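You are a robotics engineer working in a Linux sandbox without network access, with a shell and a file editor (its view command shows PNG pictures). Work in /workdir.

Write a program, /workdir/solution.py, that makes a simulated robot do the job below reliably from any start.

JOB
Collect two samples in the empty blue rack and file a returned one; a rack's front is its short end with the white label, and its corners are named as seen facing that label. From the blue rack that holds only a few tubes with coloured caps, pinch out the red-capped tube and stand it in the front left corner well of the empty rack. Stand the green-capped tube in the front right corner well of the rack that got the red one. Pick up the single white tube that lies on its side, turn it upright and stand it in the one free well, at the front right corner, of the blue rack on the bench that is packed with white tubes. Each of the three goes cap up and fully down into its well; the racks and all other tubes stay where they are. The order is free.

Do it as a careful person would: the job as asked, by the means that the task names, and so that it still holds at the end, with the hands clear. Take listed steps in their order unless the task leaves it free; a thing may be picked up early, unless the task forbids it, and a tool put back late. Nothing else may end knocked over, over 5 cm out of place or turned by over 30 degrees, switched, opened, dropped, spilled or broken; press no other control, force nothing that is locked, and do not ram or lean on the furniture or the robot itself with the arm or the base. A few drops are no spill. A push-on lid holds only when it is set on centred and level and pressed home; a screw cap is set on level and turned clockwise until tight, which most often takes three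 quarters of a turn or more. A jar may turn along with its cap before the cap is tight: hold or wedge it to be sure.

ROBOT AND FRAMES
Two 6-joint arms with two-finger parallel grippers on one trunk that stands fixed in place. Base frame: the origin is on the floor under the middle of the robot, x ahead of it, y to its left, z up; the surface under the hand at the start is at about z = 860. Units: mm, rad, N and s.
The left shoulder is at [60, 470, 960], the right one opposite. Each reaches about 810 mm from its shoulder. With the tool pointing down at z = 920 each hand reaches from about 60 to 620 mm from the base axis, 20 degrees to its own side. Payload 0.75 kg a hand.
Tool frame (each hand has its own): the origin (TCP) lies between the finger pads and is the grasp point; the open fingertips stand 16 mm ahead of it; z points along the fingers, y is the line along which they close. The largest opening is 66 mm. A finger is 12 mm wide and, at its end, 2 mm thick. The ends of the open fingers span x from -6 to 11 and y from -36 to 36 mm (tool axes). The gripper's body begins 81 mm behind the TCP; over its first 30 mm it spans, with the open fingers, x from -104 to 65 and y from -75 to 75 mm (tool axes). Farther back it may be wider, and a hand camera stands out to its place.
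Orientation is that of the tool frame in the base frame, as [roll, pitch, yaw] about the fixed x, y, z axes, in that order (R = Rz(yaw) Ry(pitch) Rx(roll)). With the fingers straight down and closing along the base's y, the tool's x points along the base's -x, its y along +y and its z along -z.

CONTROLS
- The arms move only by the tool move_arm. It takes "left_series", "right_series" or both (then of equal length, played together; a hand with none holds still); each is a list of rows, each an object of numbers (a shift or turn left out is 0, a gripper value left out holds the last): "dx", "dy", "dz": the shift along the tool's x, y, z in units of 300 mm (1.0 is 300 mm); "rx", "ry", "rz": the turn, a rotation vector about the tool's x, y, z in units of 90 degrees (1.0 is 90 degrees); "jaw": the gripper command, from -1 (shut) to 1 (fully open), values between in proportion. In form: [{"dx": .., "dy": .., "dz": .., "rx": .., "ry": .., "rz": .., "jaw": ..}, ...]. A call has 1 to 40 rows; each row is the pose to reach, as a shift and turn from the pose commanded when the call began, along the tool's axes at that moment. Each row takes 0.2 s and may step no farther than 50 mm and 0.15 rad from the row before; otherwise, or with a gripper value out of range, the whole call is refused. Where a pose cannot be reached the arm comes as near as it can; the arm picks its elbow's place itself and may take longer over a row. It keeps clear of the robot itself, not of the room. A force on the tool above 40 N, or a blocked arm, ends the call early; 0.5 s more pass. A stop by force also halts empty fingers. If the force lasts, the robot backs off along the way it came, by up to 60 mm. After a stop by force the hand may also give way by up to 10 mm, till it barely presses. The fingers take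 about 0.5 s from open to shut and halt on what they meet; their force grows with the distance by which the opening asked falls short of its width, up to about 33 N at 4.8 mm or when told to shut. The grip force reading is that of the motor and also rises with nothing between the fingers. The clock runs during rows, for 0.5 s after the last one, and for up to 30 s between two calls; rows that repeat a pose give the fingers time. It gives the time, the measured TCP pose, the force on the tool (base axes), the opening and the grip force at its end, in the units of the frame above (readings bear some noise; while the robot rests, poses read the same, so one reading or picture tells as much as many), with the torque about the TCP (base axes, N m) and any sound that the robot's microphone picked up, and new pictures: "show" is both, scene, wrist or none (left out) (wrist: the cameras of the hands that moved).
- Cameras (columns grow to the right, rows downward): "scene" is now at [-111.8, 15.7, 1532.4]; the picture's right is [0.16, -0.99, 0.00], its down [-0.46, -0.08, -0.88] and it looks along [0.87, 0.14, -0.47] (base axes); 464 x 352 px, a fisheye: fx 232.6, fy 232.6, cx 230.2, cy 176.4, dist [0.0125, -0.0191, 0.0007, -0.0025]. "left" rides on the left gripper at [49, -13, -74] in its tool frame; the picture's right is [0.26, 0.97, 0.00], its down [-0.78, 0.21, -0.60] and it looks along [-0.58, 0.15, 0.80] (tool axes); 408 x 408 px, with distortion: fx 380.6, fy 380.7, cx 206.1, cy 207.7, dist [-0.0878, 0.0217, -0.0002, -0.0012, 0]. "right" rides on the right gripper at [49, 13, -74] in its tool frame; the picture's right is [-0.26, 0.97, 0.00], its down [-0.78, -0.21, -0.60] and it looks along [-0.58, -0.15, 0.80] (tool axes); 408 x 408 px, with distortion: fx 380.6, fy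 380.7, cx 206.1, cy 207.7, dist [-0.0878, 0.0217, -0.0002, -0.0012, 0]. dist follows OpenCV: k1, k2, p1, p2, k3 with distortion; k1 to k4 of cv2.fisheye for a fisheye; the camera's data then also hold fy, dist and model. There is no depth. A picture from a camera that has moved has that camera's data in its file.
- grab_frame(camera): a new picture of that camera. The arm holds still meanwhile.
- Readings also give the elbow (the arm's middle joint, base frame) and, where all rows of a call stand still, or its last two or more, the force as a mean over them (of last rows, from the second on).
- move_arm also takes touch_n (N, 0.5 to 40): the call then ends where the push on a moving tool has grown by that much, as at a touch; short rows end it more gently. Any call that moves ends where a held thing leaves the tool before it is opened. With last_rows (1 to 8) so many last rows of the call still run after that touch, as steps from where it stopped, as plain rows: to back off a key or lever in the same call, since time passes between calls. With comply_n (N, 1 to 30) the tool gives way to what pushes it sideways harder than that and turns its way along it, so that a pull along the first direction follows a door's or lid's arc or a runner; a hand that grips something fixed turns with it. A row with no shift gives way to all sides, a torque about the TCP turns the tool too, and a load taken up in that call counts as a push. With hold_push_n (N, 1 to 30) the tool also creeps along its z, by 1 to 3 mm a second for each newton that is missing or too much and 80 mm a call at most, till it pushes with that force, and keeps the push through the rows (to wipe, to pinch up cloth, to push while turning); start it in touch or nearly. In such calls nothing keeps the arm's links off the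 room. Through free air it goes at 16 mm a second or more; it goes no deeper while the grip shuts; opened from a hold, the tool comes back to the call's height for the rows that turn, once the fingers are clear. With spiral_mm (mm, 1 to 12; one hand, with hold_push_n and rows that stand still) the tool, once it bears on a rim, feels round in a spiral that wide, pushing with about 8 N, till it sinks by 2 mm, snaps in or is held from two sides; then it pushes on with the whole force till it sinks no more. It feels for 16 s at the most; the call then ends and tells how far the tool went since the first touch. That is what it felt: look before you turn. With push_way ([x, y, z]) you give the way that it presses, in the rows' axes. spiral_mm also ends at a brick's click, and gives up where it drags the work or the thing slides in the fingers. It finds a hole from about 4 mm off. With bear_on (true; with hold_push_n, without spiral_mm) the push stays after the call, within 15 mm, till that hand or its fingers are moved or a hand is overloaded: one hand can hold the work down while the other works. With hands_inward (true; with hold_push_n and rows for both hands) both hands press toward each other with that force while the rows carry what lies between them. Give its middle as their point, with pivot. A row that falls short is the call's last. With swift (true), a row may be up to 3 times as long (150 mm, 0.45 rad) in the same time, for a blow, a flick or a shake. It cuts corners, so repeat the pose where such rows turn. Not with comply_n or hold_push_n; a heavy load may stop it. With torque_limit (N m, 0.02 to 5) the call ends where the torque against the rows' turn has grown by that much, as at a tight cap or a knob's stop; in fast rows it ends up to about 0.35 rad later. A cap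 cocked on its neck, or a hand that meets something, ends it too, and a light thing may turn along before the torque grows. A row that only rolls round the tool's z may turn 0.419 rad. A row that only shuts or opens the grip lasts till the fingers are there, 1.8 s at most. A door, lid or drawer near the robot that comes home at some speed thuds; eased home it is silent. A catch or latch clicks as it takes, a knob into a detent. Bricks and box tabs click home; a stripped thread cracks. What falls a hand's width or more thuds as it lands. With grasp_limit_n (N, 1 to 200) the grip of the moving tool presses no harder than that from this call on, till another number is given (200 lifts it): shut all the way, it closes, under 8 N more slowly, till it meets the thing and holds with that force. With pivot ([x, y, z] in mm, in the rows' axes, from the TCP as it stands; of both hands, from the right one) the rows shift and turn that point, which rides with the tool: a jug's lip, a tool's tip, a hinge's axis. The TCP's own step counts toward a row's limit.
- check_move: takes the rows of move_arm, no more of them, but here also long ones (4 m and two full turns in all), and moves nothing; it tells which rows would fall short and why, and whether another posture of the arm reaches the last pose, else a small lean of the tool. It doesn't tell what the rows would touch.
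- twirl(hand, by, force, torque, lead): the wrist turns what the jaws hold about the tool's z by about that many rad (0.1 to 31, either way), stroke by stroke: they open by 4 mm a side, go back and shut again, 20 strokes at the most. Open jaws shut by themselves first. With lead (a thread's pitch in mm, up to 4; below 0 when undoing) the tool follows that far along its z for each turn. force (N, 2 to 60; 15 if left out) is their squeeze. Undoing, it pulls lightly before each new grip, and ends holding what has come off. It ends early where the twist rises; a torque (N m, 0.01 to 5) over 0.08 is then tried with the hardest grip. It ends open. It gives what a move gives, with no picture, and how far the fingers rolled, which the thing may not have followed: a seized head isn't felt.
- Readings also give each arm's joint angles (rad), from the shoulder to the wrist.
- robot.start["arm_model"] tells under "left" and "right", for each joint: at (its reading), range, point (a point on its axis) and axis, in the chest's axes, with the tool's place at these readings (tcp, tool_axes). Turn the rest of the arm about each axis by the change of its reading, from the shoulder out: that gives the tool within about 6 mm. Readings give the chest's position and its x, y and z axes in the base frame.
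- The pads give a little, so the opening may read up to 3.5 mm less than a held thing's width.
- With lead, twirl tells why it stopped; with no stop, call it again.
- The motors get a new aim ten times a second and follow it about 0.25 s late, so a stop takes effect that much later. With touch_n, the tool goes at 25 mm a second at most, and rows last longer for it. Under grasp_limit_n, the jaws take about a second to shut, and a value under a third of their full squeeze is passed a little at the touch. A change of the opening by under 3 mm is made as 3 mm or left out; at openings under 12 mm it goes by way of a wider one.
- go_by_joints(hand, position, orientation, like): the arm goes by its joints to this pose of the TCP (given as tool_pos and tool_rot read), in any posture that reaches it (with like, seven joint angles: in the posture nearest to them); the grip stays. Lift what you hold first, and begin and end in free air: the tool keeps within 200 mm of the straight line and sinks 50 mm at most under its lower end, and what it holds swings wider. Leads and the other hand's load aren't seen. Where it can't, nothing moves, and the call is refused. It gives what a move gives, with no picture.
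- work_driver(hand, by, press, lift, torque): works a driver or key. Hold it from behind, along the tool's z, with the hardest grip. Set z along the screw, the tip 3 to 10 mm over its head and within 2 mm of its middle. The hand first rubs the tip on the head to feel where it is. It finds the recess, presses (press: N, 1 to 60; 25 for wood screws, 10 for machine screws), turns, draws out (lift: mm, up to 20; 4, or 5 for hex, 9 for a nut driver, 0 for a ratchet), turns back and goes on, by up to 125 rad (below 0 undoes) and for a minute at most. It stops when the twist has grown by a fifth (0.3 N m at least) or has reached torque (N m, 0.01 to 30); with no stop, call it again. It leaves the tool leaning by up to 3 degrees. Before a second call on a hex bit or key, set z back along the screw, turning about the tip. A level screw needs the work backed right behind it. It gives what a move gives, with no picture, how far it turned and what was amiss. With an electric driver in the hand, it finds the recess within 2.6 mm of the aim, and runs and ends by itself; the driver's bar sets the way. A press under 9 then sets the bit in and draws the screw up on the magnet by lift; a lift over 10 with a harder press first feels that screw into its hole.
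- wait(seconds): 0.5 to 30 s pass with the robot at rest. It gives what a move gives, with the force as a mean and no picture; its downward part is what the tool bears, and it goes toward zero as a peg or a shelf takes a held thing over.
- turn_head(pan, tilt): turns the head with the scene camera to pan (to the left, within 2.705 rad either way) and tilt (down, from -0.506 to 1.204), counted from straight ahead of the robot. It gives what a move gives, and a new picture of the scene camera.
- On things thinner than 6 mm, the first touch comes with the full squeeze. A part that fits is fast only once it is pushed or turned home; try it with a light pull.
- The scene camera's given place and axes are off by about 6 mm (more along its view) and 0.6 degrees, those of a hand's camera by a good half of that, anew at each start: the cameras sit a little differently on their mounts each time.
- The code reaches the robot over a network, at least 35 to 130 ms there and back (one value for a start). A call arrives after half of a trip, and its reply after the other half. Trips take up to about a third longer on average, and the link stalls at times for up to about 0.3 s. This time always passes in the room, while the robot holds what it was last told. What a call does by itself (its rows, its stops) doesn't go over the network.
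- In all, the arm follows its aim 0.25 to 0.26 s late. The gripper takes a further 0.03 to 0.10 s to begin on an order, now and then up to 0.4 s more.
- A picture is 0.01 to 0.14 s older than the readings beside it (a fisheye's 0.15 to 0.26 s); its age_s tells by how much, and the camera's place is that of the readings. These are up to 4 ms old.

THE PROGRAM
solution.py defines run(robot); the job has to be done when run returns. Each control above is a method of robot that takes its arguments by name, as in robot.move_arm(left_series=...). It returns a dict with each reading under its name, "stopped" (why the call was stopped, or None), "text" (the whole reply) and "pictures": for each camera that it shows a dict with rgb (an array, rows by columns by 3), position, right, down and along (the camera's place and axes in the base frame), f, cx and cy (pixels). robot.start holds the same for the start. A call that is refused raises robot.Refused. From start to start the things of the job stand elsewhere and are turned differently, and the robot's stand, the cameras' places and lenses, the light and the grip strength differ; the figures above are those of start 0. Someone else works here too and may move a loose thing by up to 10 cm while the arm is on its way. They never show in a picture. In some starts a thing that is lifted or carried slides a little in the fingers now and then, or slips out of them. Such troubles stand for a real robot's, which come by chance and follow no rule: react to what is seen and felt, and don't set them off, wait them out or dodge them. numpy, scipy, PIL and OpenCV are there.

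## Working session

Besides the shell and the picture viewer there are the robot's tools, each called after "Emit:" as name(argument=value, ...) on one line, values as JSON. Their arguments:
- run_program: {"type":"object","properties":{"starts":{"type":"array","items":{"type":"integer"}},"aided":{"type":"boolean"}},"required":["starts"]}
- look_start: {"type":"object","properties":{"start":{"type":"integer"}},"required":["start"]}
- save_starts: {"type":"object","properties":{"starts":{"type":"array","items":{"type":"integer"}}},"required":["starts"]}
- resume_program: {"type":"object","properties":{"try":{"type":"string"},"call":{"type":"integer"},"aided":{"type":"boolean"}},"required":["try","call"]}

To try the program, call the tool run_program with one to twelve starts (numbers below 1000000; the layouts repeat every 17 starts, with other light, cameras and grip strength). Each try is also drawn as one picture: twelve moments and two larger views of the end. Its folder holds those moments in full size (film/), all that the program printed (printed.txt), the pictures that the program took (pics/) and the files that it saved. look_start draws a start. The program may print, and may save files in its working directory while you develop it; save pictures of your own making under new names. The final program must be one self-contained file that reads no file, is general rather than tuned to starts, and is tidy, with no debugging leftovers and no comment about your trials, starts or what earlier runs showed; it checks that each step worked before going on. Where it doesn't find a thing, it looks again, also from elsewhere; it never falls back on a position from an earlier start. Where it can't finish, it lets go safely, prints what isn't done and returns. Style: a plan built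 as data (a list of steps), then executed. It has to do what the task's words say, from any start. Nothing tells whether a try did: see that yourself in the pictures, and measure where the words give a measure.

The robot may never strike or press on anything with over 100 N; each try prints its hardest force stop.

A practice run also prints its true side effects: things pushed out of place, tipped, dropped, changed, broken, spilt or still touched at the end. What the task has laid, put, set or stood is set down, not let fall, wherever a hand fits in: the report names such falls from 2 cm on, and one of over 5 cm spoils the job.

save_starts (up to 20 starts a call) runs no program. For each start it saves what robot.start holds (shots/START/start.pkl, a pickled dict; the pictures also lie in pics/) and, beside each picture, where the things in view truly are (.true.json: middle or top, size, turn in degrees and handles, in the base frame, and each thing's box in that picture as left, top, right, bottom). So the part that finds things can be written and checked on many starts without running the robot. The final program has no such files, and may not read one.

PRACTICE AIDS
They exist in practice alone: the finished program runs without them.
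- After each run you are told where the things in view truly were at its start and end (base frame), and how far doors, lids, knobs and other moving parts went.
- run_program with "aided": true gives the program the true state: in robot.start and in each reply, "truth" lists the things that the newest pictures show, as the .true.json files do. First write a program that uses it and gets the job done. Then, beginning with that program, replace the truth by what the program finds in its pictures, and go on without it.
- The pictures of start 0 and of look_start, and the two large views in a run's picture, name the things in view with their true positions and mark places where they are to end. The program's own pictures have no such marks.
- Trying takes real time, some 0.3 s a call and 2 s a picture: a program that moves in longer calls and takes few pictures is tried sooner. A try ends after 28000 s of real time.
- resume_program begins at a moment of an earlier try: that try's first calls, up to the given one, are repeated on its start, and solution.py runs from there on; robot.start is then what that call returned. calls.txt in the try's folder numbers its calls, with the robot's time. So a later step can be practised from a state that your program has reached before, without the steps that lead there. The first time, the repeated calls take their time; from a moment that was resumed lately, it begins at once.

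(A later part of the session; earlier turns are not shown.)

Emit:
run_program(starts=[1,5,8,9,10,11,12,13], aided=true)

```text
start 1: the program ran to its end; ended at 1100 s after 638 calls; force stops 0; side effects: none; picture: runs/030_start1/film.png
truly, at the start (base frame, mm): empty rack well a1 top [365.0, 35.0, 862.0], turned 153.0 degrees; empty rack well h1 top [309.0, 64.0, 862.0], turned 153.0 degrees; stray tube middle [360.0, 179.0, 864.0], turned -90.0 degrees; full rack well h1 top [320.0, -201.0, 862.0], turned -90.0 degrees; sample tube middle [320.0, -157.0, 883.0], turned 0.0 degrees; sample tube middle [321.0, -166.0, 883.0], turned 135.0 degrees; sample tube middle [329.0, -157.0, 883.0], turned 45.0 degrees; sample tube middle [321.0, -148.0, 883.0], turned 90.0 degrees; sample tube middle [330.0, -166.0, 883.0], turned 135.0 degrees; sample tube middle [329.0, -148.0, 883.0], turned 45.0 degrees; sample tube middle [320.0, -175.0, 883.0], turned 0.0 degrees; sample tube middle [330.0, -175.0, 883.0], turned 135.0 degrees; sample tube middle [338.0, -157.0, 883.0], turned 0.0 degrees; sample tube middle [339.0, -166.0, 883.0], turned 135.0 degrees; sample tube middle [321.0, -139.0, 883.0], turned 135.0 degrees; sample tube middle [338.0, -147.0, 883.0], turned -45.0 degrees
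truly, at the end (base frame, mm): red capped tube middle [361.0, 31.0, 881.0], turned 116.0 degrees; empty rack well a1 top [361.0, 31.0, 862.0], turned 154.0 degrees; green capped tube middle [470.0, -31.0, 881.0], turned -90.0 degrees; empty rack well h1 top [304.0, 59.0, 862.0], turned 154.0 degrees; full rack well h1 top [320.0, -201.0, 862.0], turned -90.0 degrees; tube cap middle [470.0, -31.0, 902.0], turned -90.0 degrees; tube cap middle [470.0, -4.0, 902.0], turned -90.0 degrees; yellow capped tube middle [470.0, -4.0, 881.0], turned -90.0 degrees; spent tube middle [515.0, -31.0, 883.0], turned -90.0 degrees; order rack middle [519.0, 0.0, 872.0], turned -90.0 degrees; sample tube middle [419.0, -139.0, 883.0], turned 45.0 degrees; sample tube middle [410.0, -139.0, 883.0], turned 0.0 degrees; tube cap middle [361.0, 31.0, 902.0], turned 116.0 degrees; sample tube middle [419.0, -147.0, 883.0], turned -45.0 degrees; sample tube middle [401.0, -138.0, 883.0], turned -90.0 degrees; sample tube middle [411.0, -147.0, 883.0], turned 180.0 degrees
truly, parts that move: scan key slides from 0 (shut) to 2 (open) mm: -0 at the start, -0 to -0 on the way, -0 at the end; scanner hood turns from 0 (shut) to 100 (open) degrees: -0 at the start, -0 to -0 on the way, -0 at the end; covers drawer slides from 0 (shut) to 380 (open) mm: 0 at the start, 0 to 0 on the way, 0 at the end; clear key slides from 0 (shut) to 2 (open) mm: -0 at the start, -0 to -0 on the way, -0 at the end
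DROP plan {'n': 0, 'f': 0.5, 'k': 0}
The red tube: it slipped out of the fingers.
The red tube: the fingers met something on their way down.
The red tube: the fingers met something on their way down.
The red tube: the fingers met something on their way down.
The red tube: the fingers met something on their way down.
The red tube: the fingers met something on their way down.
The red tube: the fingers met something on their way down.
The red tube: the fingers met something on their way down.
The red tube: the fingers met something on their way down.
The red tube: the fingers met something on their way down.
The red tube: the fingers met something on their way down.
The red tube: the fingers met something on their way down.
The red tube: the fingers met something on their way down.
The red tube: the tube landed on the well's rim.
TIME CAP

start 5: the program ran to its end; ended at 494 s after 318 calls; force stops 0; side effects: none; picture: runs/030_start5/film.png
truly, at the start (base frame, mm): red capped tube middle [470.0, 32.0, 881.0], turned -90.0 degrees; empty rack well a1 top [386.0, -2.0, 862.0], turned 100.0 degrees; green capped tube middle [470.0, -31.0, 881.0], turned -90.0 degrees; empty rack well h1 top [375.0, 60.0, 862.0], turned 100.0 degrees; stray tube middle [360.0, 179.0, 864.0], turned -90.0 degrees; full rack well h1 top [320.0, -201.0, 862.0], turned -90.0 degrees; sample tube middle [321.0, -139.0, 883.0], turned 135.0 degrees; sample tube middle [321.0, -148.0, 883.0], turned 90.0 degrees; sample tube middle [320.0, -157.0, 883.0], turned 0.0 degrees; sample tube middle [330.0, -138.0, 883.0], turned 180.0 degrees; sample tube middle [321.0, -166.0, 883.0], turned 135.0 degrees; sample tube middle [329.0, -148.0, 883.0], turned 45.0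 degrees; sample tube middle [329.0, -157.0, 883.0], turned 45.0 degrees; sample tube middle [320.0, -175.0, 883.0], turned 0.0 degrees; sample tube middle [338.0, -138.0, 883.0], turned -90.0 degrees; sample tube middle [330.0, -166.0, 883.0], turned 135.0 degrees
truly, at the end (base frame, mm): red capped tube middle [386.0, -3.0, 881.0], turned -140.0 degrees; empty rack well a1 top [386.0, -3.0, 862.0], turned 100.0 degrees; green capped tube middle [375.0, 59.0, 881.0], turned -80.0 degrees; empty rack well h1 top [375.0, 59.0, 862.0], turned 100.0 degrees; full rack well h1 top [321.0, -202.0, 862.0], turned -90.0 degrees; sample tube middle [384.0, -202.0, 883.0], turned 90.0 degrees; sample tube middle [375.0, -193.0, 883.0], turned 0.0 degrees; sample tube middle [393.0, -202.0, 883.0], turned 0.0 degrees; sample tube middle [384.0, -193.0, 883.0], turned 135.0 degrees; sample tube middle [402.0, -202.0, 883.0], turned 90.0 degrees; sample tube middle [375.0, -184.0, 883.0], turned 0.0 degrees; sample tube middle [393.0, -193.0, 883.0], turned 90.0 degrees; sample tube middle [411.0, -202.0, 883.0], turned -135.0 degrees; sample tube middle [384.0, -184.0, 883.0], turned 45.0 degrees; sample tube middle [366.0, -175.0, 883.0], turned -45.0 degrees; sample tube middle [402.0, -193.0, 883.0], turned 45.0 degrees
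truly, parts that move: clear key slides from 0 (shut) to 2 (open) mm: -0 at the start, -0 to -0 on the way, -0 at the end; scanner hood turns from 0 (shut) to 100 (open) degrees: -0 at the start, -0 to -0 on the way, -0 at the end; scan key slides from 0 (shut) to 2 (open) mm: -0 at the start, -0 to -0 on the way, -0 at the end; covers drawer slides from 0 (shut) to 380 (open) mm: 0 at the start, 0 to 0 on the way, 0 at the end; picker guard slides from 0 (shut) to 300 (open) mm: 0 at the start, 0 to 0 on the way, 0 at the end
DROP plan {'n': 3, 'f': 0.8, 'k': 0}
The white tube: it slipped out of the fingers.
All three tubes stand in their wells.

start 8: the program ran to its end; ended at 1106 s after 556 calls; force stops 0; side effects: none; picture: runs/030_start8/film.png
truly, at the start (base frame, mm): red capped tube middle [520.0, 32.0, 881.0], turned -90.0 degrees; empty rack well a1 top [386.0, 51.0, 862.0], turned -151.0 degrees; green capped tube middle [520.0, -31.0, 881.0], turned -90.0 degrees; empty rack well h1 top [331.0, 20.0, 862.0], turned -151.0 degrees; stray tube middle [410.0, 179.0, 864.0], turned -90.0 degrees; full rack well h1 top [370.0, -201.0, 862.0], turned -90.0 degrees; empty tube rack middle [382.0, -8.0, 872.0], turned -151.0 degrees; sample tube middle [371.0, -139.0, 883.0], turned 135.0 degrees; tube cap middle [520.0, 32.0, 902.0], turned -90.0 degrees; sample tube middle [371.0, -148.0, 883.0], turned 90.0 degrees; sample tube middle [370.0, -157.0, 883.0], turned 0.0 degrees; sample tube middle [380.0, -138.0, 883.0], turned 180.0 degrees; sample tube middle [371.0, -166.0, 883.0], turned 135.0 degrees; sample tube middle [379.0, -148.0, 883.0], turned 45.0 degrees; sample tube middle [379.0, -157.0, 883.0], turned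 45.0 degrees; sample tube middle [370.0, -175.0, 883.0], turned 0.0 degrees
truly, at the end (base frame, mm): red capped tube middle [385.0, 51.0, 881.0], turned -129.0 degrees; empty rack well a1 top [385.0, 51.0, 862.0], turned -151.0 degrees; green capped tube middle [496.0, -24.0, 879.0], turned -94.0 degrees; empty rack well h1 top [330.0, 20.0, 862.0], turned -151.0 degrees; full rack well h1 top [371.0, -202.0, 862.0], turned -90.0 degrees; tube cap middle [385.0, 51.0, 902.0], turned -129.0 degrees; empty tube rack middle [382.0, -8.0, 872.0], turned -151.0 degrees; tube cap middle [521.0, -4.0, 902.0], turned -90.0 degrees; yellow capped tube middle [521.0, -4.0, 881.0], turned -90.0 degrees; sample tube middle [371.0, -139.0, 883.0], turned 135.0 degrees; sample tube middle [380.0, -139.0, 883.0], turned -180.0 degrees; sample tube middle [389.0, -139.0, 883.0], turned -90.0 degrees; sample tube middle [398.0, -139.0, 883.0], turned -180.0 degrees; sample tube middle [407.0, -139.0, 883.0], turned 45.0 degrees; sample tube middle [416.0, -139.0, 883.0], turned 90.0 degrees; sample tube middle [371.0, -148.0, 883.0], turned 90.0 degrees
truly, parts that move: clear key slides from 0 (shut) to 2 (open) mm: -0 at the start, -0 to -0 on the way, -0 at the end; scan key slides from 0 (shut) to 2 (open) mm: -0 at the start, -0 to -0 on the way, -0 at the end; scanner hood turns from 0 (shut) to 100 (open) degrees: -0 at the start, -0 to -0 on the way, -0 at the end; covers drawer slides from 0 (shut) to 380 (open) mm: 0 at the start, 0 to 0 on the way, 0 at the end; picker guard slides from 0 (shut) to 300 (open) mm: 0 at the start, 0 to 0 on the way, 0 at the end
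DROP plan {'n': 1, 'f': 0.1, 'k': 0}
The green tube: it slipped out of the fingers.
TIME CAP

start 9: the program ran to its end; ended at 1104 s after 537 calls; force stops 0; side effects: none; picture: runs/030_start9/film.png
truly, at the start (base frame, mm): empty rack well a1 top [335.0, 66.0, 862.0], turned -77.0 degrees; green capped tube middle [520.0, 19.0, 881.0], turned -90.0 degrees; empty rack well h1 top [349.0, 5.0, 862.0], turned -77.0 degrees; stray tube middle [410.0, 229.0, 864.0], turned -90.0 degrees; full rack well h1 top [370.0, -151.0, 862.0], turned -90.0 degrees; sample tube middle [371.0, -89.0, 883.0], turned 135.0 degrees; sample tube middle [371.0, -98.0, 883.0], turned 90.0 degrees; sample tube middle [370.0, -107.0, 883.0], turned 0.0 degrees; sample tube middle [371.0, -116.0, 883.0], turned 135.0 degrees; sample tube middle [380.0, -88.0, 883.0], turned 180.0 degrees; sample tube middle [379.0, -98.0, 883.0], turned 45.0 degrees; sample tube middle [370.0, -125.0, 883.0], turned 0.0 degrees; sample tube middle [379.0, -107.0, 883.0], turned 45.0 degrees; sample tube middle [380.0, -116.0, 883.0], turned 135.0 degrees; sample tube middle [371.0, -133.0, 883.0], turned 180.0 degrees; sample tube middle [388.0, -88.0, 883.0], turned -90.0 degrees
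truly, at the end (base frame, mm): empty rack well a1 top [334.0, 66.0, 862.0], turned -77.0 degrees; empty rack well h1 top [349.0, 5.0, 862.0], turned -77.0 degrees; full rack well h1 top [371.0, -152.0, 862.0], turned -90.0 degrees; sample tube middle [434.0, -152.0, 883.0], turned 90.0 degrees; sample tube middle [443.0, -152.0, 883.0], turned 0.0 degrees; sample tube middle [425.0, -152.0, 883.0], turned 90.0 degrees; sample tube middle [452.0, -152.0, 883.0], turned 90.0 degrees; sample tube middle [416.0, -152.0, 883.0], turned -180.0 degrees; sample tube middle [461.0, -152.0, 883.0], turned -135.0 degrees; sample tube middle [470.0, -151.0, 883.0], turned -45.0 degrees; sample tube middle [434.0, -143.0, 883.0], turned 135.0 degrees; sample tube middle [443.0, -143.0, 883.0], turned 90.0 degrees; sample tube middle [425.0, -143.0, 883.0], turned 0.0 degrees; sample tube middle [452.0, -143.0, 883.0], turned 45.0 degrees; sample tube middle [416.0, -143.0, 883.0], turned -45.0 degrees; sample tube middle [461.0, -143.0, 883.0], turned -45.0 degrees
truly, parts that move: clear key slides from 0 (shut) to 2 (open) mm: -0 at the start, -0 to -0 on the way, -0 at the end; scan key slides from 0 (shut) to 2 (open) mm: -0 at the start, -0 to -0 on the way, -0 at the end; scanner hood turns from 0 (shut) to 100 (open) degrees: -0 at the start, -0 to -0 on the way, -0 at the end; covers drawer slides from 0 (shut) to 380 (open) mm: 0 at the start, 0 to 0 on the way, 0 at the end; picker guard slides from 0 (shut) to 300 (open) mm: 0 at the start, 0 to 0 on the way, 0 at the end
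DROP plan {'n': 1, 'f': 1.0, 'k': 0}
The green tube: it slipped out of the fingers.
TIME CAP

start 10: the program ran to its end; ended at 527 s after 316 calls; force stops 0; side effects: none; picture: runs/030_start10/film.png
truly, at the start (base frame, mm): red capped tube middle [470.0, 32.0, 881.0], turned -90.0 degrees; empty rack well a1 top [336.0, -36.0, 862.0], turned 53.0 degrees; green capped tube middle [470.0, -31.0, 881.0], turned -90.0 degrees; empty rack well h1 top [374.0, 14.0, 862.0], turned 53.0 degrees; stray tube middle [360.0, 179.0, 864.0], turned -90.0 degrees; full rack well h1 top [320.0, -201.0, 862.0], turned -90.0 degrees; empty tube rack middle [316.0, 19.0, 872.0], turned 53.0 degrees; sample tube middle [321.0, -139.0, 883.0], turned 135.0 degrees; sample tube middle [321.0, -148.0, 883.0], turned 90.0 degrees; sample tube middle [320.0, -157.0, 883.0], turned 0.0 degrees; sample tube middle [330.0, -138.0, 883.0], turned 180.0 degrees; sample tube middle [329.0, -148.0, 883.0], turned 45.0 degrees; sample tube middle [321.0, -166.0, 883.0], turned 135.0 degrees; sample tube middle [329.0, -157.0, 883.0], turned 45.0 degrees; sample tube middle [338.0, -138.0, 883.0], turned -90.0 degrees; sample tube middle [320.0, -175.0, 883.0], turned 0.0 degrees
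truly, at the end (base frame, mm): red capped tube middle [330.0, -42.0, 881.0], turned -113.0 degrees; empty rack well a1 top [330.0, -42.0, 862.0], turned 51.0 degrees; green capped tube middle [369.0, 7.0, 881.0], turned -32.0 degrees; empty rack well h1 top [370.0, 7.0, 862.0], turned 51.0 degrees; full rack well h1 top [321.0, -202.0, 862.0], turned -90.0 degrees; sample tube middle [348.0, -201.0, 883.0], turned 0.0 degrees; sample tube middle [357.0, -201.0, 883.0], turned -45.0 degrees; sample tube middle [366.0, -201.0, 883.0], turned -180.0 degrees; sample tube middle [348.0, -192.0, 883.0], turned 0.0 degrees; sample tube middle [375.0, -201.0, 883.0], turned 90.0 degrees; sample tube middle [357.0, -192.0, 883.0], turned -90.0 degrees; sample tube middle [339.0, -183.0, 883.0], turned -180.0 degrees; sample tube middle [366.0, -192.0, 883.0], turned -45.0 degrees; sample tube middle [384.0, -201.0, 883.0], turned 90.0 degrees; sample tube middle [348.0, -183.0, 883.0], turned -90.0 degrees; sample tube middle [375.0, -192.0, 883.0], turned 0.0 degrees
truly, parts that move: clear key slides from 0 (shut) to 2 (open) mm: -0 at the start, -0 to -0 on the way, -0 at the end; scanner hood turns from 0 (shut) to 100 (open) degrees: -0 at the start, -0 to -0 on the way, -0 at the end; scan key slides from 0 (shut) to 2 (open) mm: -0 at the start, -0 to -0 on the way, -0 at the end; covers drawer slides from 0 (shut) to 380 (open) mm: 0 at the start, 0 to 0 on the way, 0 at the end; picker guard slides from 0 (shut) to 300 (open) mm: 0 at the start, 0 to 0 on the way, 0 at the end
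DROP plan {'n': 0, 'f': 0.8, 'k': 0}
The red tube: it slipped out of the fingers.
The red tube: the tube landed on the well's rim.
All three tubes stand in their wells.

start 11: the program ran to its end; ended at 499 s after 296 calls; force stops 0; side effects: none; picture: runs/030_start11/film.png
truly, at the start (base frame, mm): empty rack well a1 top [422.0, 10.0, 862.0], turned 68.0 degrees; empty rack well h1 top [446.0, 69.0, 862.0], turned 68.0 degrees; stray tube middle [410.0, 229.0, 864.0], turned -90.0 degrees; full rack well h1 top [370.0, -151.0, 862.0], turned -90.0 degrees; sample tube middle [370.0, -143.0, 883.0], turned 0.0 degrees; sample tube middle [371.0, -133.0, 883.0], turned 180.0 degrees; sample tube middle [370.0, -125.0, 883.0], turned 0.0 degrees; sample tube middle [371.0, -116.0, 883.0], turned 135.0 degrees; sample tube middle [380.0, -142.0, 883.0], turned 180.0 degrees; sample tube middle [379.0, -151.0, 883.0], turned -45.0 degrees; sample tube middle [380.0, -134.0, 883.0], turned 135.0 degrees; sample tube middle [380.0, -125.0, 883.0], turned 135.0 degrees; sample tube middle [370.0, -107.0, 883.0], turned 0.0 degrees; sample tube middle [380.0, -116.0, 883.0], turned 135.0 degrees; sample tube middle [388.0, -142.0, 883.0], turned -45.0 degrees; sample tube middle [388.0, -151.0, 883.0], turned -90.0 degrees
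truly, at the end (base frame, mm): red capped tube middle [427.0, 5.0, 881.0], turned 174.0 degrees; empty rack well a1 top [427.0, 5.0, 862.0], turned 67.0 degrees; green capped tube middle [452.0, 63.0, 881.0], turned -129.0 degrees; empty rack well h1 top [452.0, 63.0, 862.0], turned 67.0 degrees; full rack well h1 top [371.0, -151.0, 862.0], turned -90.0 degrees; sample tube middle [452.0, -151.0, 883.0], turned 90.0 degrees; sample tube middle [443.0, -142.0, 883.0], turned 90.0 degrees; sample tube middle [461.0, -151.0, 883.0], turned -135.0 degrees; sample tube middle [452.0, -142.0, 883.0], turned 45.0 degrees; sample tube middle [443.0, -133.0, 883.0], turned -135.0 degrees; sample tube middle [470.0, -151.0, 883.0], turned -45.0 degrees; sample tube middle [461.0, -142.0, 883.0], turned -45.0 degrees; sample tube middle [434.0, -124.0, 883.0], turned -135.0 degrees; sample tube middle [452.0, -133.0, 883.0], turned -45.0 degrees; sample tube middle [425.0, -115.0, 883.0], turned -135.0 degrees; sample tube middle [470.0, -142.0, 883.0], turned 180.0 degrees
truly, parts that move: scan key slides from 0 (shut) to 2 (open) mm: -0 at the start, -0 to -0 on the way, -0 at the end; scanner hood turns from 0 (shut) to 100 (open) degrees: -0 at the start, -0 to -0 on the way, -0 at the end; covers drawer slides from 0 (shut) to 380 (open) mm: 0 at the start, 0 to 0 on the way, 0 at the end; picker guard slides from 0 (shut) to 300 (open) mm: 0 at the start, 0 to 0 on the way, 0 at the end; clear key slides from 0 (shut) to 2 (open) mm: -0 at the start, -0 to -0 on the way, -0 at the end
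DROP plan {'n': 0, 'f': 0.8, 'k': 0}
The red tube: it slipped out of the fingers.
All three tubes stand in their wells.

start 12: the program ran to its end; ended at 502 s after 317 calls; force stops 0; side effects: none; picture: runs/030_start12/film.png
truly, at the start (base frame, mm): empty rack well a1 top [313.0, -92.0, 862.0], turned 34.0 degrees; empty rack well h1 top [365.0, -56.0, 862.0], turned 34.0 degrees; full rack well h1 top [320.0, -252.0, 862.0], turned -90.0 degrees; sample tube middle [356.0, -234.0, 883.0], turned -90.0 degrees; sample tube middle [347.0, -234.0, 883.0], turned -90.0 degrees; sample tube middle [356.0, -243.0, 883.0], turned -90.0 degrees; sample tube middle [356.0, -225.0, 883.0], turned 0.0 degrees; sample tube middle [365.0, -234.0, 883.0], turned 90.0 degrees; sample tube middle [347.0, -243.0, 883.0], turned 0.0 degrees; sample tube middle [347.0, -225.0, 883.0], turned 180.0 degrees; sample tube middle [365.0, -243.0, 883.0], turned -45.0 degrees; sample tube middle [365.0, -225.0, 883.0], turned -45.0 degrees; sample tube middle [338.0, -234.0, 883.0], turned 180.0 degrees; sample tube middle [356.0, -252.0, 883.0], turned -45.0 degrees; sample tube middle [338.0, -243.0, 883.0], turned -45.0 degrees; sample tube middle [356.0, -216.0, 883.0], turned -135.0 degrees
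truly, at the end (base frame, mm): red capped tube middle [310.0, -92.0, 881.0], turned 10.0 degrees; empty rack well a1 top [310.0, -92.0, 862.0], turned 33.0 degrees; green capped tube middle [362.0, -57.0, 881.0], turned -12.0 degrees; empty rack well h1 top [363.0, -57.0, 862.0], turned 33.0 degrees; stray tube middle [320.0, -251.0, 883.0], turned 131.0 degrees; full rack well h1 top [320.0, -252.0, 862.0], turned -90.0 degrees; sample tube middle [329.0, -252.0, 883.0], turned -45.0 degrees; sample tube middle [338.0, -252.0, 883.0], turned -90.0 degrees; sample tube middle [347.0, -252.0, 883.0], turned 0.0 degrees; sample tube middle [320.0, -243.0, 883.0], turned 0.0 degrees; sample tube middle [329.0, -243.0, 883.0], turned 180.0 degrees; sample tube middle [356.0, -252.0, 883.0], turned -45.0 degrees; sample tube middle [338.0, -243.0, 883.0], turned -45.0 degrees; sample tube middle [365.0, -252.0, 883.0], turned 180.0 degrees; sample tube middle [347.0, -243.0, 883.0], turned 0.0 degrees; sample tube middle [320.0, -234.0, 883.0], turned 180.0 degrees
truly, parts that move: scan key slides from 0 (shut) to 2 (open) mm: -0 at the start, -0 to -0 on the way, -0 at the end; scanner hood turns from 0 (shut) to 100 (open) degrees: -0 at the start, -0 to -0 on the way, -0 at the end; covers drawer slides from 0 (shut) to 380 (open) mm: 0 at the start, 0 to 0 on the way, 0 at the end; clear key slides from 0 (shut) to 2 (open) mm: -0 at the start, -0 to -0 on the way, -0 at the end
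DROP plan {'n': 1, 'f': 1.0, 'k': 0}
The red tube: the tube landed on the well's rim.
The red tube: it slipped out of the fingers.
The red tube: the fingers met something on their way down.
All three tubes stand in their wells.

start 13: the program ran to its end; ended at 428 s after 258 calls; force stops 0; side effects: none; picture: runs/030_start13/film.png
truly, at the start (base frame, mm): red capped tube middle [470.0, -18.0, 881.0], turned -90.0 degrees; empty rack well a1 top [265.0, -17.0, 862.0], turned -73.0 degrees; green capped tube middle [470.0, -81.0, 881.0], turned -90.0 degrees; empty rack well h1 top [284.0, -78.0, 862.0], turned -73.0 degrees; stray tube middle [360.0, 129.0, 864.0], turned -90.0 degrees; full rack well h1 top [320.0, -251.0, 862.0], turned -90.0 degrees; sample tube middle [321.0, -189.0, 883.0], turned 135.0 degrees; empty tube rack middle [322.0, -33.0, 872.0], turned -73.0 degrees; sample tube middle [321.0, -198.0, 883.0], turned 90.0 degrees; sample tube middle [330.0, -188.0, 883.0], turned 180.0 degrees; sample tube middle [320.0, -207.0, 883.0], turned 0.0 degrees; sample tube middle [329.0, -198.0, 883.0], turned 45.0 degrees; sample tube middle [329.0, -207.0, 883.0], turned 45.0 degrees; sample tube middle [338.0, -188.0, 883.0], turned -90.0 degrees; sample tube middle [321.0, -216.0, 883.0], turned 135.0 degrees; sample tube middle [338.0, -197.0, 883.0], turned -45.0 degrees
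truly, at the end (base frame, mm): empty rack well a1 top [266.0, -16.0, 862.0], turned -73.0 degrees; green capped tube middle [284.0, -77.0, 881.0], turned -73.0 degrees; empty rack well h1 top [284.0, -76.0, 862.0], turned -73.0 degrees; stray tube middle [321.0, -252.0, 883.0], turned -94.0 degrees; full rack well h1 top [321.0, -252.0, 862.0], turned -90.0 degrees; sample tube middle [330.0, -252.0, 883.0], turned -45.0 degrees; sample tube middle [339.0, -252.0, 883.0], turned -90.0 degrees; sample tube middle [321.0, -243.0, 883.0], turned 0.0 degrees; sample tube middle [348.0, -252.0, 883.0], turned 0.0 degrees; sample tube middle [330.0, -243.0, 883.0], turned -180.0 degrees; sample tube middle [339.0, -243.0, 883.0], turned -45.0 degrees; sample tube middle [357.0, -252.0, 883.0], turned -45.0 degrees; sample tube middle [321.0, -234.0, 883.0], turned -180.0 degrees; sample tube middle [348.0, -243.0, 883.0], turned 0.0 degrees; sample tube middle [330.0, -234.0, 883.0], turned 135.0 degrees; sample tube middle [366.0, -252.0, 883.0], turned -180.0 degrees
truly, parts that move: scan key slides from 0 (shut) to 2 (open) mm: -0 at the start, -0 to -0 on the way, -0 at the end; covers drawer slides from 0 (shut) to 380 (open) mm: 0 at the start, 0 to 0 on the way, 0 at the end; clear key slides from 0 (shut) to 2 (open) mm: -0 at the start, -0 to -0 on the way, -0 at the end; scanner hood turns from 0 (shut) to 100 (open) degrees: -0 at the start, -0 to -0 on the way, -0 at the end
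DROP plan {'n': 2, 'f': 0.8, 'k': 0}
The white tube: it slipped out of the fingers.
All three tubes stand in their wells.
```

```bash
cd /workdir; ls; ls src dev runs | head -150; wc -l src/*.py; cat dev/mk.sh
```

```text
__pycache__
dev
pics
runs
shots
solution.py
src
start0
dev:
base.py
cc.py
dbg.py
drop.py
e1.py
e10.py
e11.py
e12.py
e13.py
e14.py
e2.py
e3.py
e4.py
e5.py
e6.py
e7.py
e8.py
e9.py
ed.py
feats.pkl
fing.pkl
fing.py
fing2.pkl
fing2.py
gauges.pkl
kin0.py
lat0.py
lg.sh
lying.pkl
m.png
m0.png
m0_0.png
m0_1.png
m1.png
m1_0.png
m1_1.png
m2.png
m2_0.png
m2_1.png
m3.png
m5.png
mk.sh
mont.py
pk.py
post.pkl
seat.pkl
sights.pkl
sm.py
src_022
src_026
survey.py
sweep.pkl
t1.py
t10.py
t11.py
t12.py
t13.py
t14.py
t15.py
t16.py
t17.py
t18.py
t19.py
t2.py
t20.py
t21.py
t22.py
t23.py
t24.py
t25.py
t26.py
t27.py
t28.py
t29.py
t3.py
t30.py
t31.py
t32.py
t33.py
t34.py
t35.py
t36.py
t37.py
t38.py
t39.py
t4.py
t40.py
t41.py
t42.py
t43.py
t44.py
t5.py
t6.py
t7.py
t8.py
t9.py
util.py
v.py
vis0.py
vv.py
x.py
x1.py

runs:
002_start1
003_start0
004_start0
005_start0
006_start0
008_start1
008_start2
008_start3
008_start4
008_start5
008_start6
009_start0
009_start2
009_start3
009_start5
010_start2
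011_start2
012_start2
013_start3
014_start2
015_start2
016_start2
017_start2
018_start2
019_start3
020_start3
021_start3
022_start2
022_start3
023_start2
023_start3
023_start4
023_start6
024_start2
024_start4
024_start6
025_start6
026_start2
026_start4
026_start6
027_start0
027_start1
027_start10
027_start11
027_start5
  145 src/a_geom.py
  618 src/b_vision.py
  248 src/c_arm.py
  100 src/d_world.py
  237 src/e_look.py
  277 src/f_hands.py
  141 src/g_job.py
 1766 total
#!/bin/bash
cd /workdir; cat src/[a-y]_*.py "$@" > solution.py; python3 -m py_compile solution.py
```

```bash
cd /workdir; cat src/a_geom.py src/c_arm.py
```

```text
"""Moves the red and the green sample tube into the empty rack and files the lying white tube in the packed rack.

The racks' regular wells tell each hand camera exactly where it is. A tube in the fingers is measured by both
hand cameras together and is then lowered in short, corrected steps. Lengths are in mm, angles in rad.
"""
from contextlib import suppress
from dataclasses import dataclass, field, replace
from itertools import islice, product

import cv2
import numpy as np
from scipy.ndimage import map_coordinates
from scipy.optimize import least_squares, minimize
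from scipy.spatial import cKDTree
from scipy.spatial.transform import Rotation

BENCH_Z = 860.0
RACK_HEIGHT = 25.0
RACK_Z = BENCH_Z + RACK_HEIGHT
PITCH = 9.0
COLUMNS, ROWS = 8, 12
RACK_HALF = np.array([43.0, 64.0])
LABEL = np.array([0.0, 63.0, -16.0])
WELL_DEPTH = 23.0
TUBE_LENGTH = 42.0
TUBE_RADIUS = 3.8
TUBE_PROFILE = np.array([(0, 2.8), (3.5, 3.55), (21.5, 3.55), (24, 4.05), (41, 4.15), (42, 3.6)])
LOWER_PART, UPPER_PART, WHOLE = (0, 28), (22, TUBE_LENGTH), (0, TUBE_LENGTH)
LIQUID = np.linspace(4, 14, 5)
CAP_Z = TUBE_LENGTH - WELL_DEPTH
FRONT_LEFT, FRONT_RIGHT, SPARE_WELL = (0, 0), (COLUMNS - 1, 0), (3, 7)

FULL_OPENING = 66.0
PINCH_OPENING = 20.0
GRIP_WIDTHS = (3.0, 10.5)
LOWER_BODY_WIDTH = 6.25
FINGERTIP = np.array([4.0, 0.0, 16.0])
FINGER_OUTLINE = np.array([[-12.97, 3.25, -17.0], [-1.06, -0.13, 15.45], [8.98, 0.17, 16.74], [15.01, 16.86, -17.0]])
UP = np.array([0.0, 0.0, 1.0])
TRAVEL_Z = RACK_Z + CAP_Z + 20
INSTRUMENTS_X, INSTRUMENTS_Y = 480.0, (-370.0, 310.0)


class Trouble(Exception):
    """A step did not work out. A rack that is named with it needs a new look."""

    def __init__(self, message, rack=None):
        super().__init__(message)
        self.rack = rack


class Slipped(Trouble):
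    """A tube has left the fingers at this place."""

    def __init__(self, place):
        super().__init__("it slipped out of the fingers")
        self.place = place


class Lost(Trouble):
    """A search of the whole bench has not found a thing."""


# ---------------------------------------------------------------- geometry

def turn(vector):
    return Rotation.from_rotvec(vector).as_matrix()


def turn_vector(matrix):
    return Rotation.from_matrix(matrix).as_rotvec()


def pose(rotation=None, position=(0, 0, 0)):
    result = np.eye(4)
    if rotation is not None:
        result[:3, :3] = rotation
    result[:3, 3] = position
    return result


def inverse(frame):
    return pose(frame[:3, :3].T, -frame[:3, :3].T @ frame[:3, 3])


def carry(frame, points):
    return np.asarray(points, float) @ frame[:3, :3].T + frame[:3, 3]


def shifted(frame, shift):
    return pose(frame[:3, :3], frame[:3, 3] + shift)


def nudged(frame, step, about):
    """The frame after a shift (step[:3]) and a turn (step[3:]) about a point."""
    rotation = turn(step[3:])
    return pose(rotation, about - rotation @ about + step[:3]) @ frame


def difference(frame, other, about):
    """The step that nudges other into frame."""
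    change = frame @ inverse(other)
    return np.r_[carry(change, about) - about, turn_vector(change[:3, :3])]


def level(x, y, z, yaw):
    return pose(turn(UP * yaw), (x, y, z))


def heading(vector):
    return float(np.arctan2(vector[1], vector[0]))


def wrapped(angle):
    return (angle + np.pi) % (2 * np.pi) - np.pi


def unit(vector):
    return vector / np.linalg.norm(vector, axis=-1, keepdims=True)


def toward(azimuth):
    return np.array([np.cos(azimuth), np.sin(azimuth), 0.0])


def apart(point, other):
    """The level distance between two points."""
    return float(np.hypot(*(point[:2] - other[:2])))


def leaning(azimuth, lean):
    """Tool axes with the fingers down, leaning toward the azimuth, which is also where the camera looks."""
    return turn(UP * azimuth) @ turn([0, -lean, 0]) @ np.diag([-1.0, 1.0, -1.0])


def placed(rotation, tool_point, position):
    """The tool pose that puts a point of the tool at a position."""
    return pose(rotation, position - rotation @ tool_point)


def well_centre(well, height=0.0):
    """In a rack's frame: x to the right, y from front to back, z up from the middle of its top."""
    return np.array([(well[0] - (COLUMNS - 1) / 2) * PITCH, (well[1] - (ROWS - 1) / 2) * PITCH, height])


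# ---------------------------------------------------------------- the arms

HAND_BALLS = np.array([(x, y, z, 25.0) for x in (-79, -40, 0, 40) for y in (-50, -17, 17, 50) for z in (-106, -135)]
                      + [(49, 0, -85, 28), (0, 0, -170, 55), (0, -35, -60, 25), (0, 35, -60, 25)])
FINGER_BALLS = np.array([(0, -25, -15, 30), (0, 25, -15, 30), (10, 0, 20, 25)])
WAIST_SLACK = 0.0026


def gap(balls, others):
    distances = np.linalg.norm(balls[:, None, :3] - others[:, :3], axis=2)
    return float((distances - balls[:, 3:] - others[:, 3]).min())


def shortfall(value, wanted, scale):
    return max(0.0, (wanted - value) / scale) ** 2


def intrusion(tool):
    """How far the hand reaches into the far corners of the bench, where the instruments stand."""
    (x, y, _), radii = carry(tool, HAND_BALLS[:, :3]).T, HAND_BALLS[:, 3]
    return (np.minimum(x - INSTRUMENTS_X, np.maximum(INSTRUMENTS_Y[0] - y, y - INSTRUMENTS_Y[1])) + radii).max()


def pinched(held):
    """A tube's pose in the tool frame once the fingers have drawn it into their middle plane."""
    axis, height = unit(held[:3, 2] * [1, 0, 1]), (FINGERTIP - held[:3, 3]) @ held[:3, 2]
    return pose(np.c_[np.cross([0, 1, 0], axis), [0, 1, 0], axis], on_axis(held, height) * [1, 0, 1] - height * axis)


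class Chain:
    """An arm's kinematics. Its joints are waist, shoulder, elbow (0 when straight), forearm roll, wrist and hand roll."""

    def __init__(self, start, side):
        model = start["arm_model"][side]
        shoulder, elbow, wrist = (np.array(model["point"][k], float) for k in (1, 3, 5))
        self.shoulder = shoulder @ np.array(start["chest axes"], float) + start["chest position"]
        self.upper, self.fore, self.hand = np.linalg.norm([elbow - shoulder, wrist - elbow, model["tcp"] - wrist], axis=1)

    def links(self, joints):
        """The frames after each joint and that of the tool."""
        frame, frames = pose(None, self.shoulder), []
        for angle, about_z, length in zip(joints, (1, 0, 0, 1, 0, 1), (0, 0, self.upper, self.fore, 0, 0)):
            c, s = np.cos(angle), np.sin(angle)
            rotation = [[c, -s, 0], [s, c, 0], [0, 0, 1]] if about_z else [[c, 0, s], [0, 1, 0], [-s, 0, c]]
            frame = frame @ pose(rotation, (0, 0, length))
            frames.append(frame)
        return frames + [frame @ pose(None, (0, 0, self.hand))]

    def tool(self, joints):
        return self.links(joints)[-1]

    def joints(self, tool):
        """Out of reach, the elbow comes out as 0."""
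        span = tool[:3, 3] - self.hand * tool[:3, 2] - self.shoulder
        elbow = np.arccos(np.clip((span @ span - self.upper ** 2 - self.fore ** 2) / (2 * self.upper * self.fore), -1, 1))
        shoulder = (np.arctan2(np.hypot(*span[:2]), span[2])
                    - np.arctan2(self.fore * np.sin(elbow), self.upper + self.fore * np.cos(elbow)))
        wrist = (turn(UP * heading(span)) @ turn([0, shoulder + elbow, 0])).T @ tool[:3, :3]
        return np.array([heading(span), shoulder, elbow, np.arctan2(wrist[1, 2], wrist[0, 2]),
                         np.arccos(np.clip(wrist[2, 2], -1, 1)), np.arctan2(wrist[2, 1], -wrist[2, 0])])


class Arm:
    """One arm. Poses given to it and taken from it are true poses, as far as its reading errors are known.
    held is the pose of the tube in its fingers, in the tool frame."""

    LEAST_LAG = np.array([[-3, -9, -8, -4, -5, -6], [3, 22, 9, 5, 6, 6]]) / 1000

    def __init__(self, robot, side):
        self.robot, self.side, self.chain = robot, side, Chain(robot.start, side)
        self.errors = np.zeros(12)
        self.lag = self.LEAST_LAG.copy()
        self.read(robot.start)
        self.command = self.reading
        self.held = self.other = None
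        self.mount = self.given_mount = inverse(self.reading) @ camera_pose(robot.start["pictures"][side])

    def read(self, reply):
        axes = Rotation.from_euler("xyz", reply[f"{self.side}_tool_rot"]).as_matrix()
        self.reading = pose(axes, reply[f"{self.side}_tool_pos"])
        self.joints = self.chain.joints(self.reading)
        self.opening = reply[f"{self.side}_width"]

    def tool(self, joints=None, errors=None):
        joints = self.joints if joints is None else joints
        errors = self.errors if errors is None else errors
        return nudged(self.chain.tool(joints + errors[:6]), errors[6:], self.chain.shoulder)

    def joints_for(self, tool):
        return self.chain.joints(inverse(nudged(np.eye(4), self.errors[6:], self.chain.shoulder)) @ tool) - self.errors[:6]

    def strain(self, tool):
        """How awkward a pose is for the arm: about 1 when it is near a limit, far more beyond."""
        _, shoulder, elbow, forearm, wrist, roll = self.joints_for(tool)
        excess = np.array([(1.05 - elbow) / 0.3, (elbow - 2.3) / 0.3, (shoulder - 1.1) / 0.2, (0.7 - wrist) / 0.3,
                           (wrist - 1.85) / 0.2, (abs(forearm) - 1.0) / 0.8, (abs(roll) - 2.3) / 0.5])
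        return float((np.maximum(excess, 0) ** 3).sum() + 0.1 * forearm ** 2 + 0.02 * roll ** 2
                     + shortfall(-intrusion(tool), 0, 6))

    def bearing(self, point):
        return heading(point - self.chain.shoulder)

    def bulk(self, tool, fingers=True):
        """Balls (centre, radius) that cover the hand and the forearm."""
        links = self.chain.links(self.joints_for(tool))
        forearm = np.linspace(links[2][:3, 3], links[3][:3, 3], 5)
        hand = np.vstack([HAND_BALLS, FINGER_BALLS]) if fingers else HAND_BALLS
        return np.r_[np.c_[carry(tool, hand[:, :3]), hand[:, 3]], np.c_[forearm, np.full(5, 45.0)]]

    def leeway(self, tool):
        """The least gap to the other arm on the way to a pose."""
        obstacle = self.other.bulk(self.other.tool())
        way = np.linspace(self.joints, self.joints_for(tool), 9)[1:]
        return min(gap(self.bulk(self.tool(joints)), obstacle) for joints in way)

    def lowest(self):
        """The height of the fingertips or of the held tube, whichever is lower."""
        points = [FINGERTIP] if self.held is None else [FINGERTIP, *on_axis(self.held, [0, TUBE_LENGTH])]
        return carry(self.tool(), points)[:, 2].min()

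    def holds_cap(self):
        """Whether the tube's foot points ahead of the fingers, so that it can be stood in a well."""
        return self.held[2, 2] < -0.55

    def camera(self, picture):
        return self.tool(picture.joints) @ self.mount

    def move(self, commands, opening=None, **options):
        """Commands these poses in one call. Takes both arms' readings from the reply and checks that no tube was lost."""
        rows = []
        for command in commands:
            step = inverse(self.command) @ command
            values = np.r_[step[:3, 3] / 300, turn_vector(step[:3, :3]) / (np.pi / 2)].tolist()
            rows.append(dict(zip(("dx", "dy", "dz", "rx", "ry", "rz"), values)))
            if opening is not None:
                rows[-1]["jaw"] = float(2 * opening / FULL_OPENING - 1)
        try:
            reply = self.robot.move_arm(**{f"{self.side}_series": rows}, **options)
        except self.robot.Refused as refusal:
            raise Trouble(f"a move was refused: {refusal}") from refusal
        self.read(reply)
        self.other.read(reply)
        self.command = self.reading if reply["stopped"] else commands[-1]
        for arm in (self, self.other):
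            if arm.held is not None and arm.opening < GRIP_WIDTHS[0]:
                arm.held = None
                raise Slipped(carry(arm.tool(), FINGERTIP))
        return reply

    def picture(self):
        reply = self.move([self.command], show="wrist")
        return Picture(reply["pictures"][self.side], self.joints, self.opening)

    def play(self, commands, opening=None):
        """Commands these poses one after the other and tells whether the arm got through them."""
        return not any(self.move(commands[first:first + 40], opening)["stopped"] for first in range(0, len(commands), 40))

    def set_opening(self, opening):
        self.play([self.command] * 3, opening)

    def grip(self, tube):
        """Shuts the fingers on a tube at this pose. Tells whether they hold it."""
        self.set_opening(0)
        if GRIP_WIDTHS[0] < self.opening < GRIP_WIDTHS[1]:
            self.held = pinched(inverse(self.tool()) @ tube)
        else:
            self.set_opening(PINCH_OPENING)
        return self.held is not None

    def release(self):
        self.held = None
        self.set_opening(PINCH_OPENING)

    def sweep(self, tool, opening=None, pace=1.0):
        """Goes to a pose with all joints turning evenly and the height changing evenly, allowing for friction."""
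        start, goal = self.chain.joints(self.command), self.joints_for(tool)
        goal = goal - np.where(goal > self.joints, *self.LEAST_LAG)
        end = self.chain.tool(goal)
        parts = np.linspace(0, 1, 9)[:, None]
        path = [self.chain.tool(joints) for joints in start + parts * (goal - start)]
        steps = np.array([difference(b, a, a[:3, 3]) for a, b in zip(path, path[1:])])
        count = 8 / pace * max(np.linalg.norm(steps[:, :3], axis=1).max() / 30, np.linalg.norm(steps[:, 3:], axis=1).max() / 0.11)
        commands = []
        for part in np.linspace(0, 1, int(count) + 3)[1:]:
            eased = part + 0.25 * np.sin(np.pi * part) * part
            command = self.chain.tool(start + eased * (goal - start))
            command[2, 3] = self.command[2, 3] + eased * (end[2, 3] - self.command[2, 3])
            commands.append(command)
        self.lag = self.LEAST_LAG.copy()
        return self.play(commands, opening)

    def shift(self, shift, stride=10.0):
        """Shifts the command without turning it, and learns how far each joint lags."""
        before = self.joints
        parts = np.linspace(0, 1, int(np.linalg.norm(shift) / stride) + 2)[1:]
        arrived = self.play([shifted(self.command, part * shift) for part in parts])
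        lag, moved = self.joints - self.chain.joints(self.command), self.joints - before
        self.lag = np.array([np.where(moved > 0.002, lag, np.minimum(self.lag[0], lag)),
                             np.where(moved < -0.002, lag, np.maximum(self.lag[1], lag))])
        return arrived

    def poise(self, tool):
        """Comes to a pose from straight above, so that the joints already lag as they do in a descent."""
        self.sweep(shifted(tool, UP * 28))
        self.sweep(tool)

    def sink(self, point, goal, steer):
        """One step of a descent of a point of the tool; gives how far above the goal it ends.
        Shoulder and elbow must not turn back, so it steers only slightly toward or away from the shoulder.
        The waist is pushed through its friction when it has to turn, and is otherwise aimed at the goal."""
        here, reach = carry(self.tool(), point), apart(goal, self.chain.shoulder)
        axes = turn(UP * self.joints[0])
        out, side, up = (goal - here) @ axes
        lead = (self.chain.joints(self.command)[0] - self.joints[0]) * reach
        if steer and abs(side) > 0.35:
            side = 0.65 * side + np.sign(side) * max(0.0, WAIST_SLACK * reach - np.sign(side) * lead)
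        else:
            side = side - lead
        self.shift(axes @ [np.clip(0.5 * out, -0.2 * abs(up), 0.2 * abs(up)), side, up], stride=4.0)
        return carry(self.tool(), point)[2] - goal[2]

    def descend(self, point, goal, heights):
        """Lowers a point of the tool through these heights over the goal. Tells whether nothing held it up."""
        for height in heights:
            left = [np.inf]
            while left[-1] > 1.8:
                if len(left) > 2 + (height > 20) and left[-1] > left[-2] - 1.2:
                    return False
                left.append(self.sink(point, goal + UP * height, height >= 2))
        return True

    def creep(self, point, goal, weights=(1, 1, 0.3)):
        """A short step that brings a point of the tool to the goal; gives the error that is left.
        Each joint sticks until its command is far enough ahead."""
        def miss(shift):
            aim = self.chain.joints(shifted(self.command, shift))
            return goal - carry(self.tool(np.clip(self.joints, aim + self.lag[0], aim + self.lag[1])), point)

        plain = goal - carry(self.tool(), point)
        shift, tried = plain, []
        for _ in range(30):
            error = miss(shift)
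            tried.append((np.linalg.norm(np.r_[error * weights, 0.04 * (shift - plain)]), *shift))
            shift = shift + 0.6 * error * weights
        self.shift(np.array(min(tried)[1:]), stride=4.0)
        return carry(self.tool(), point) - goal
```

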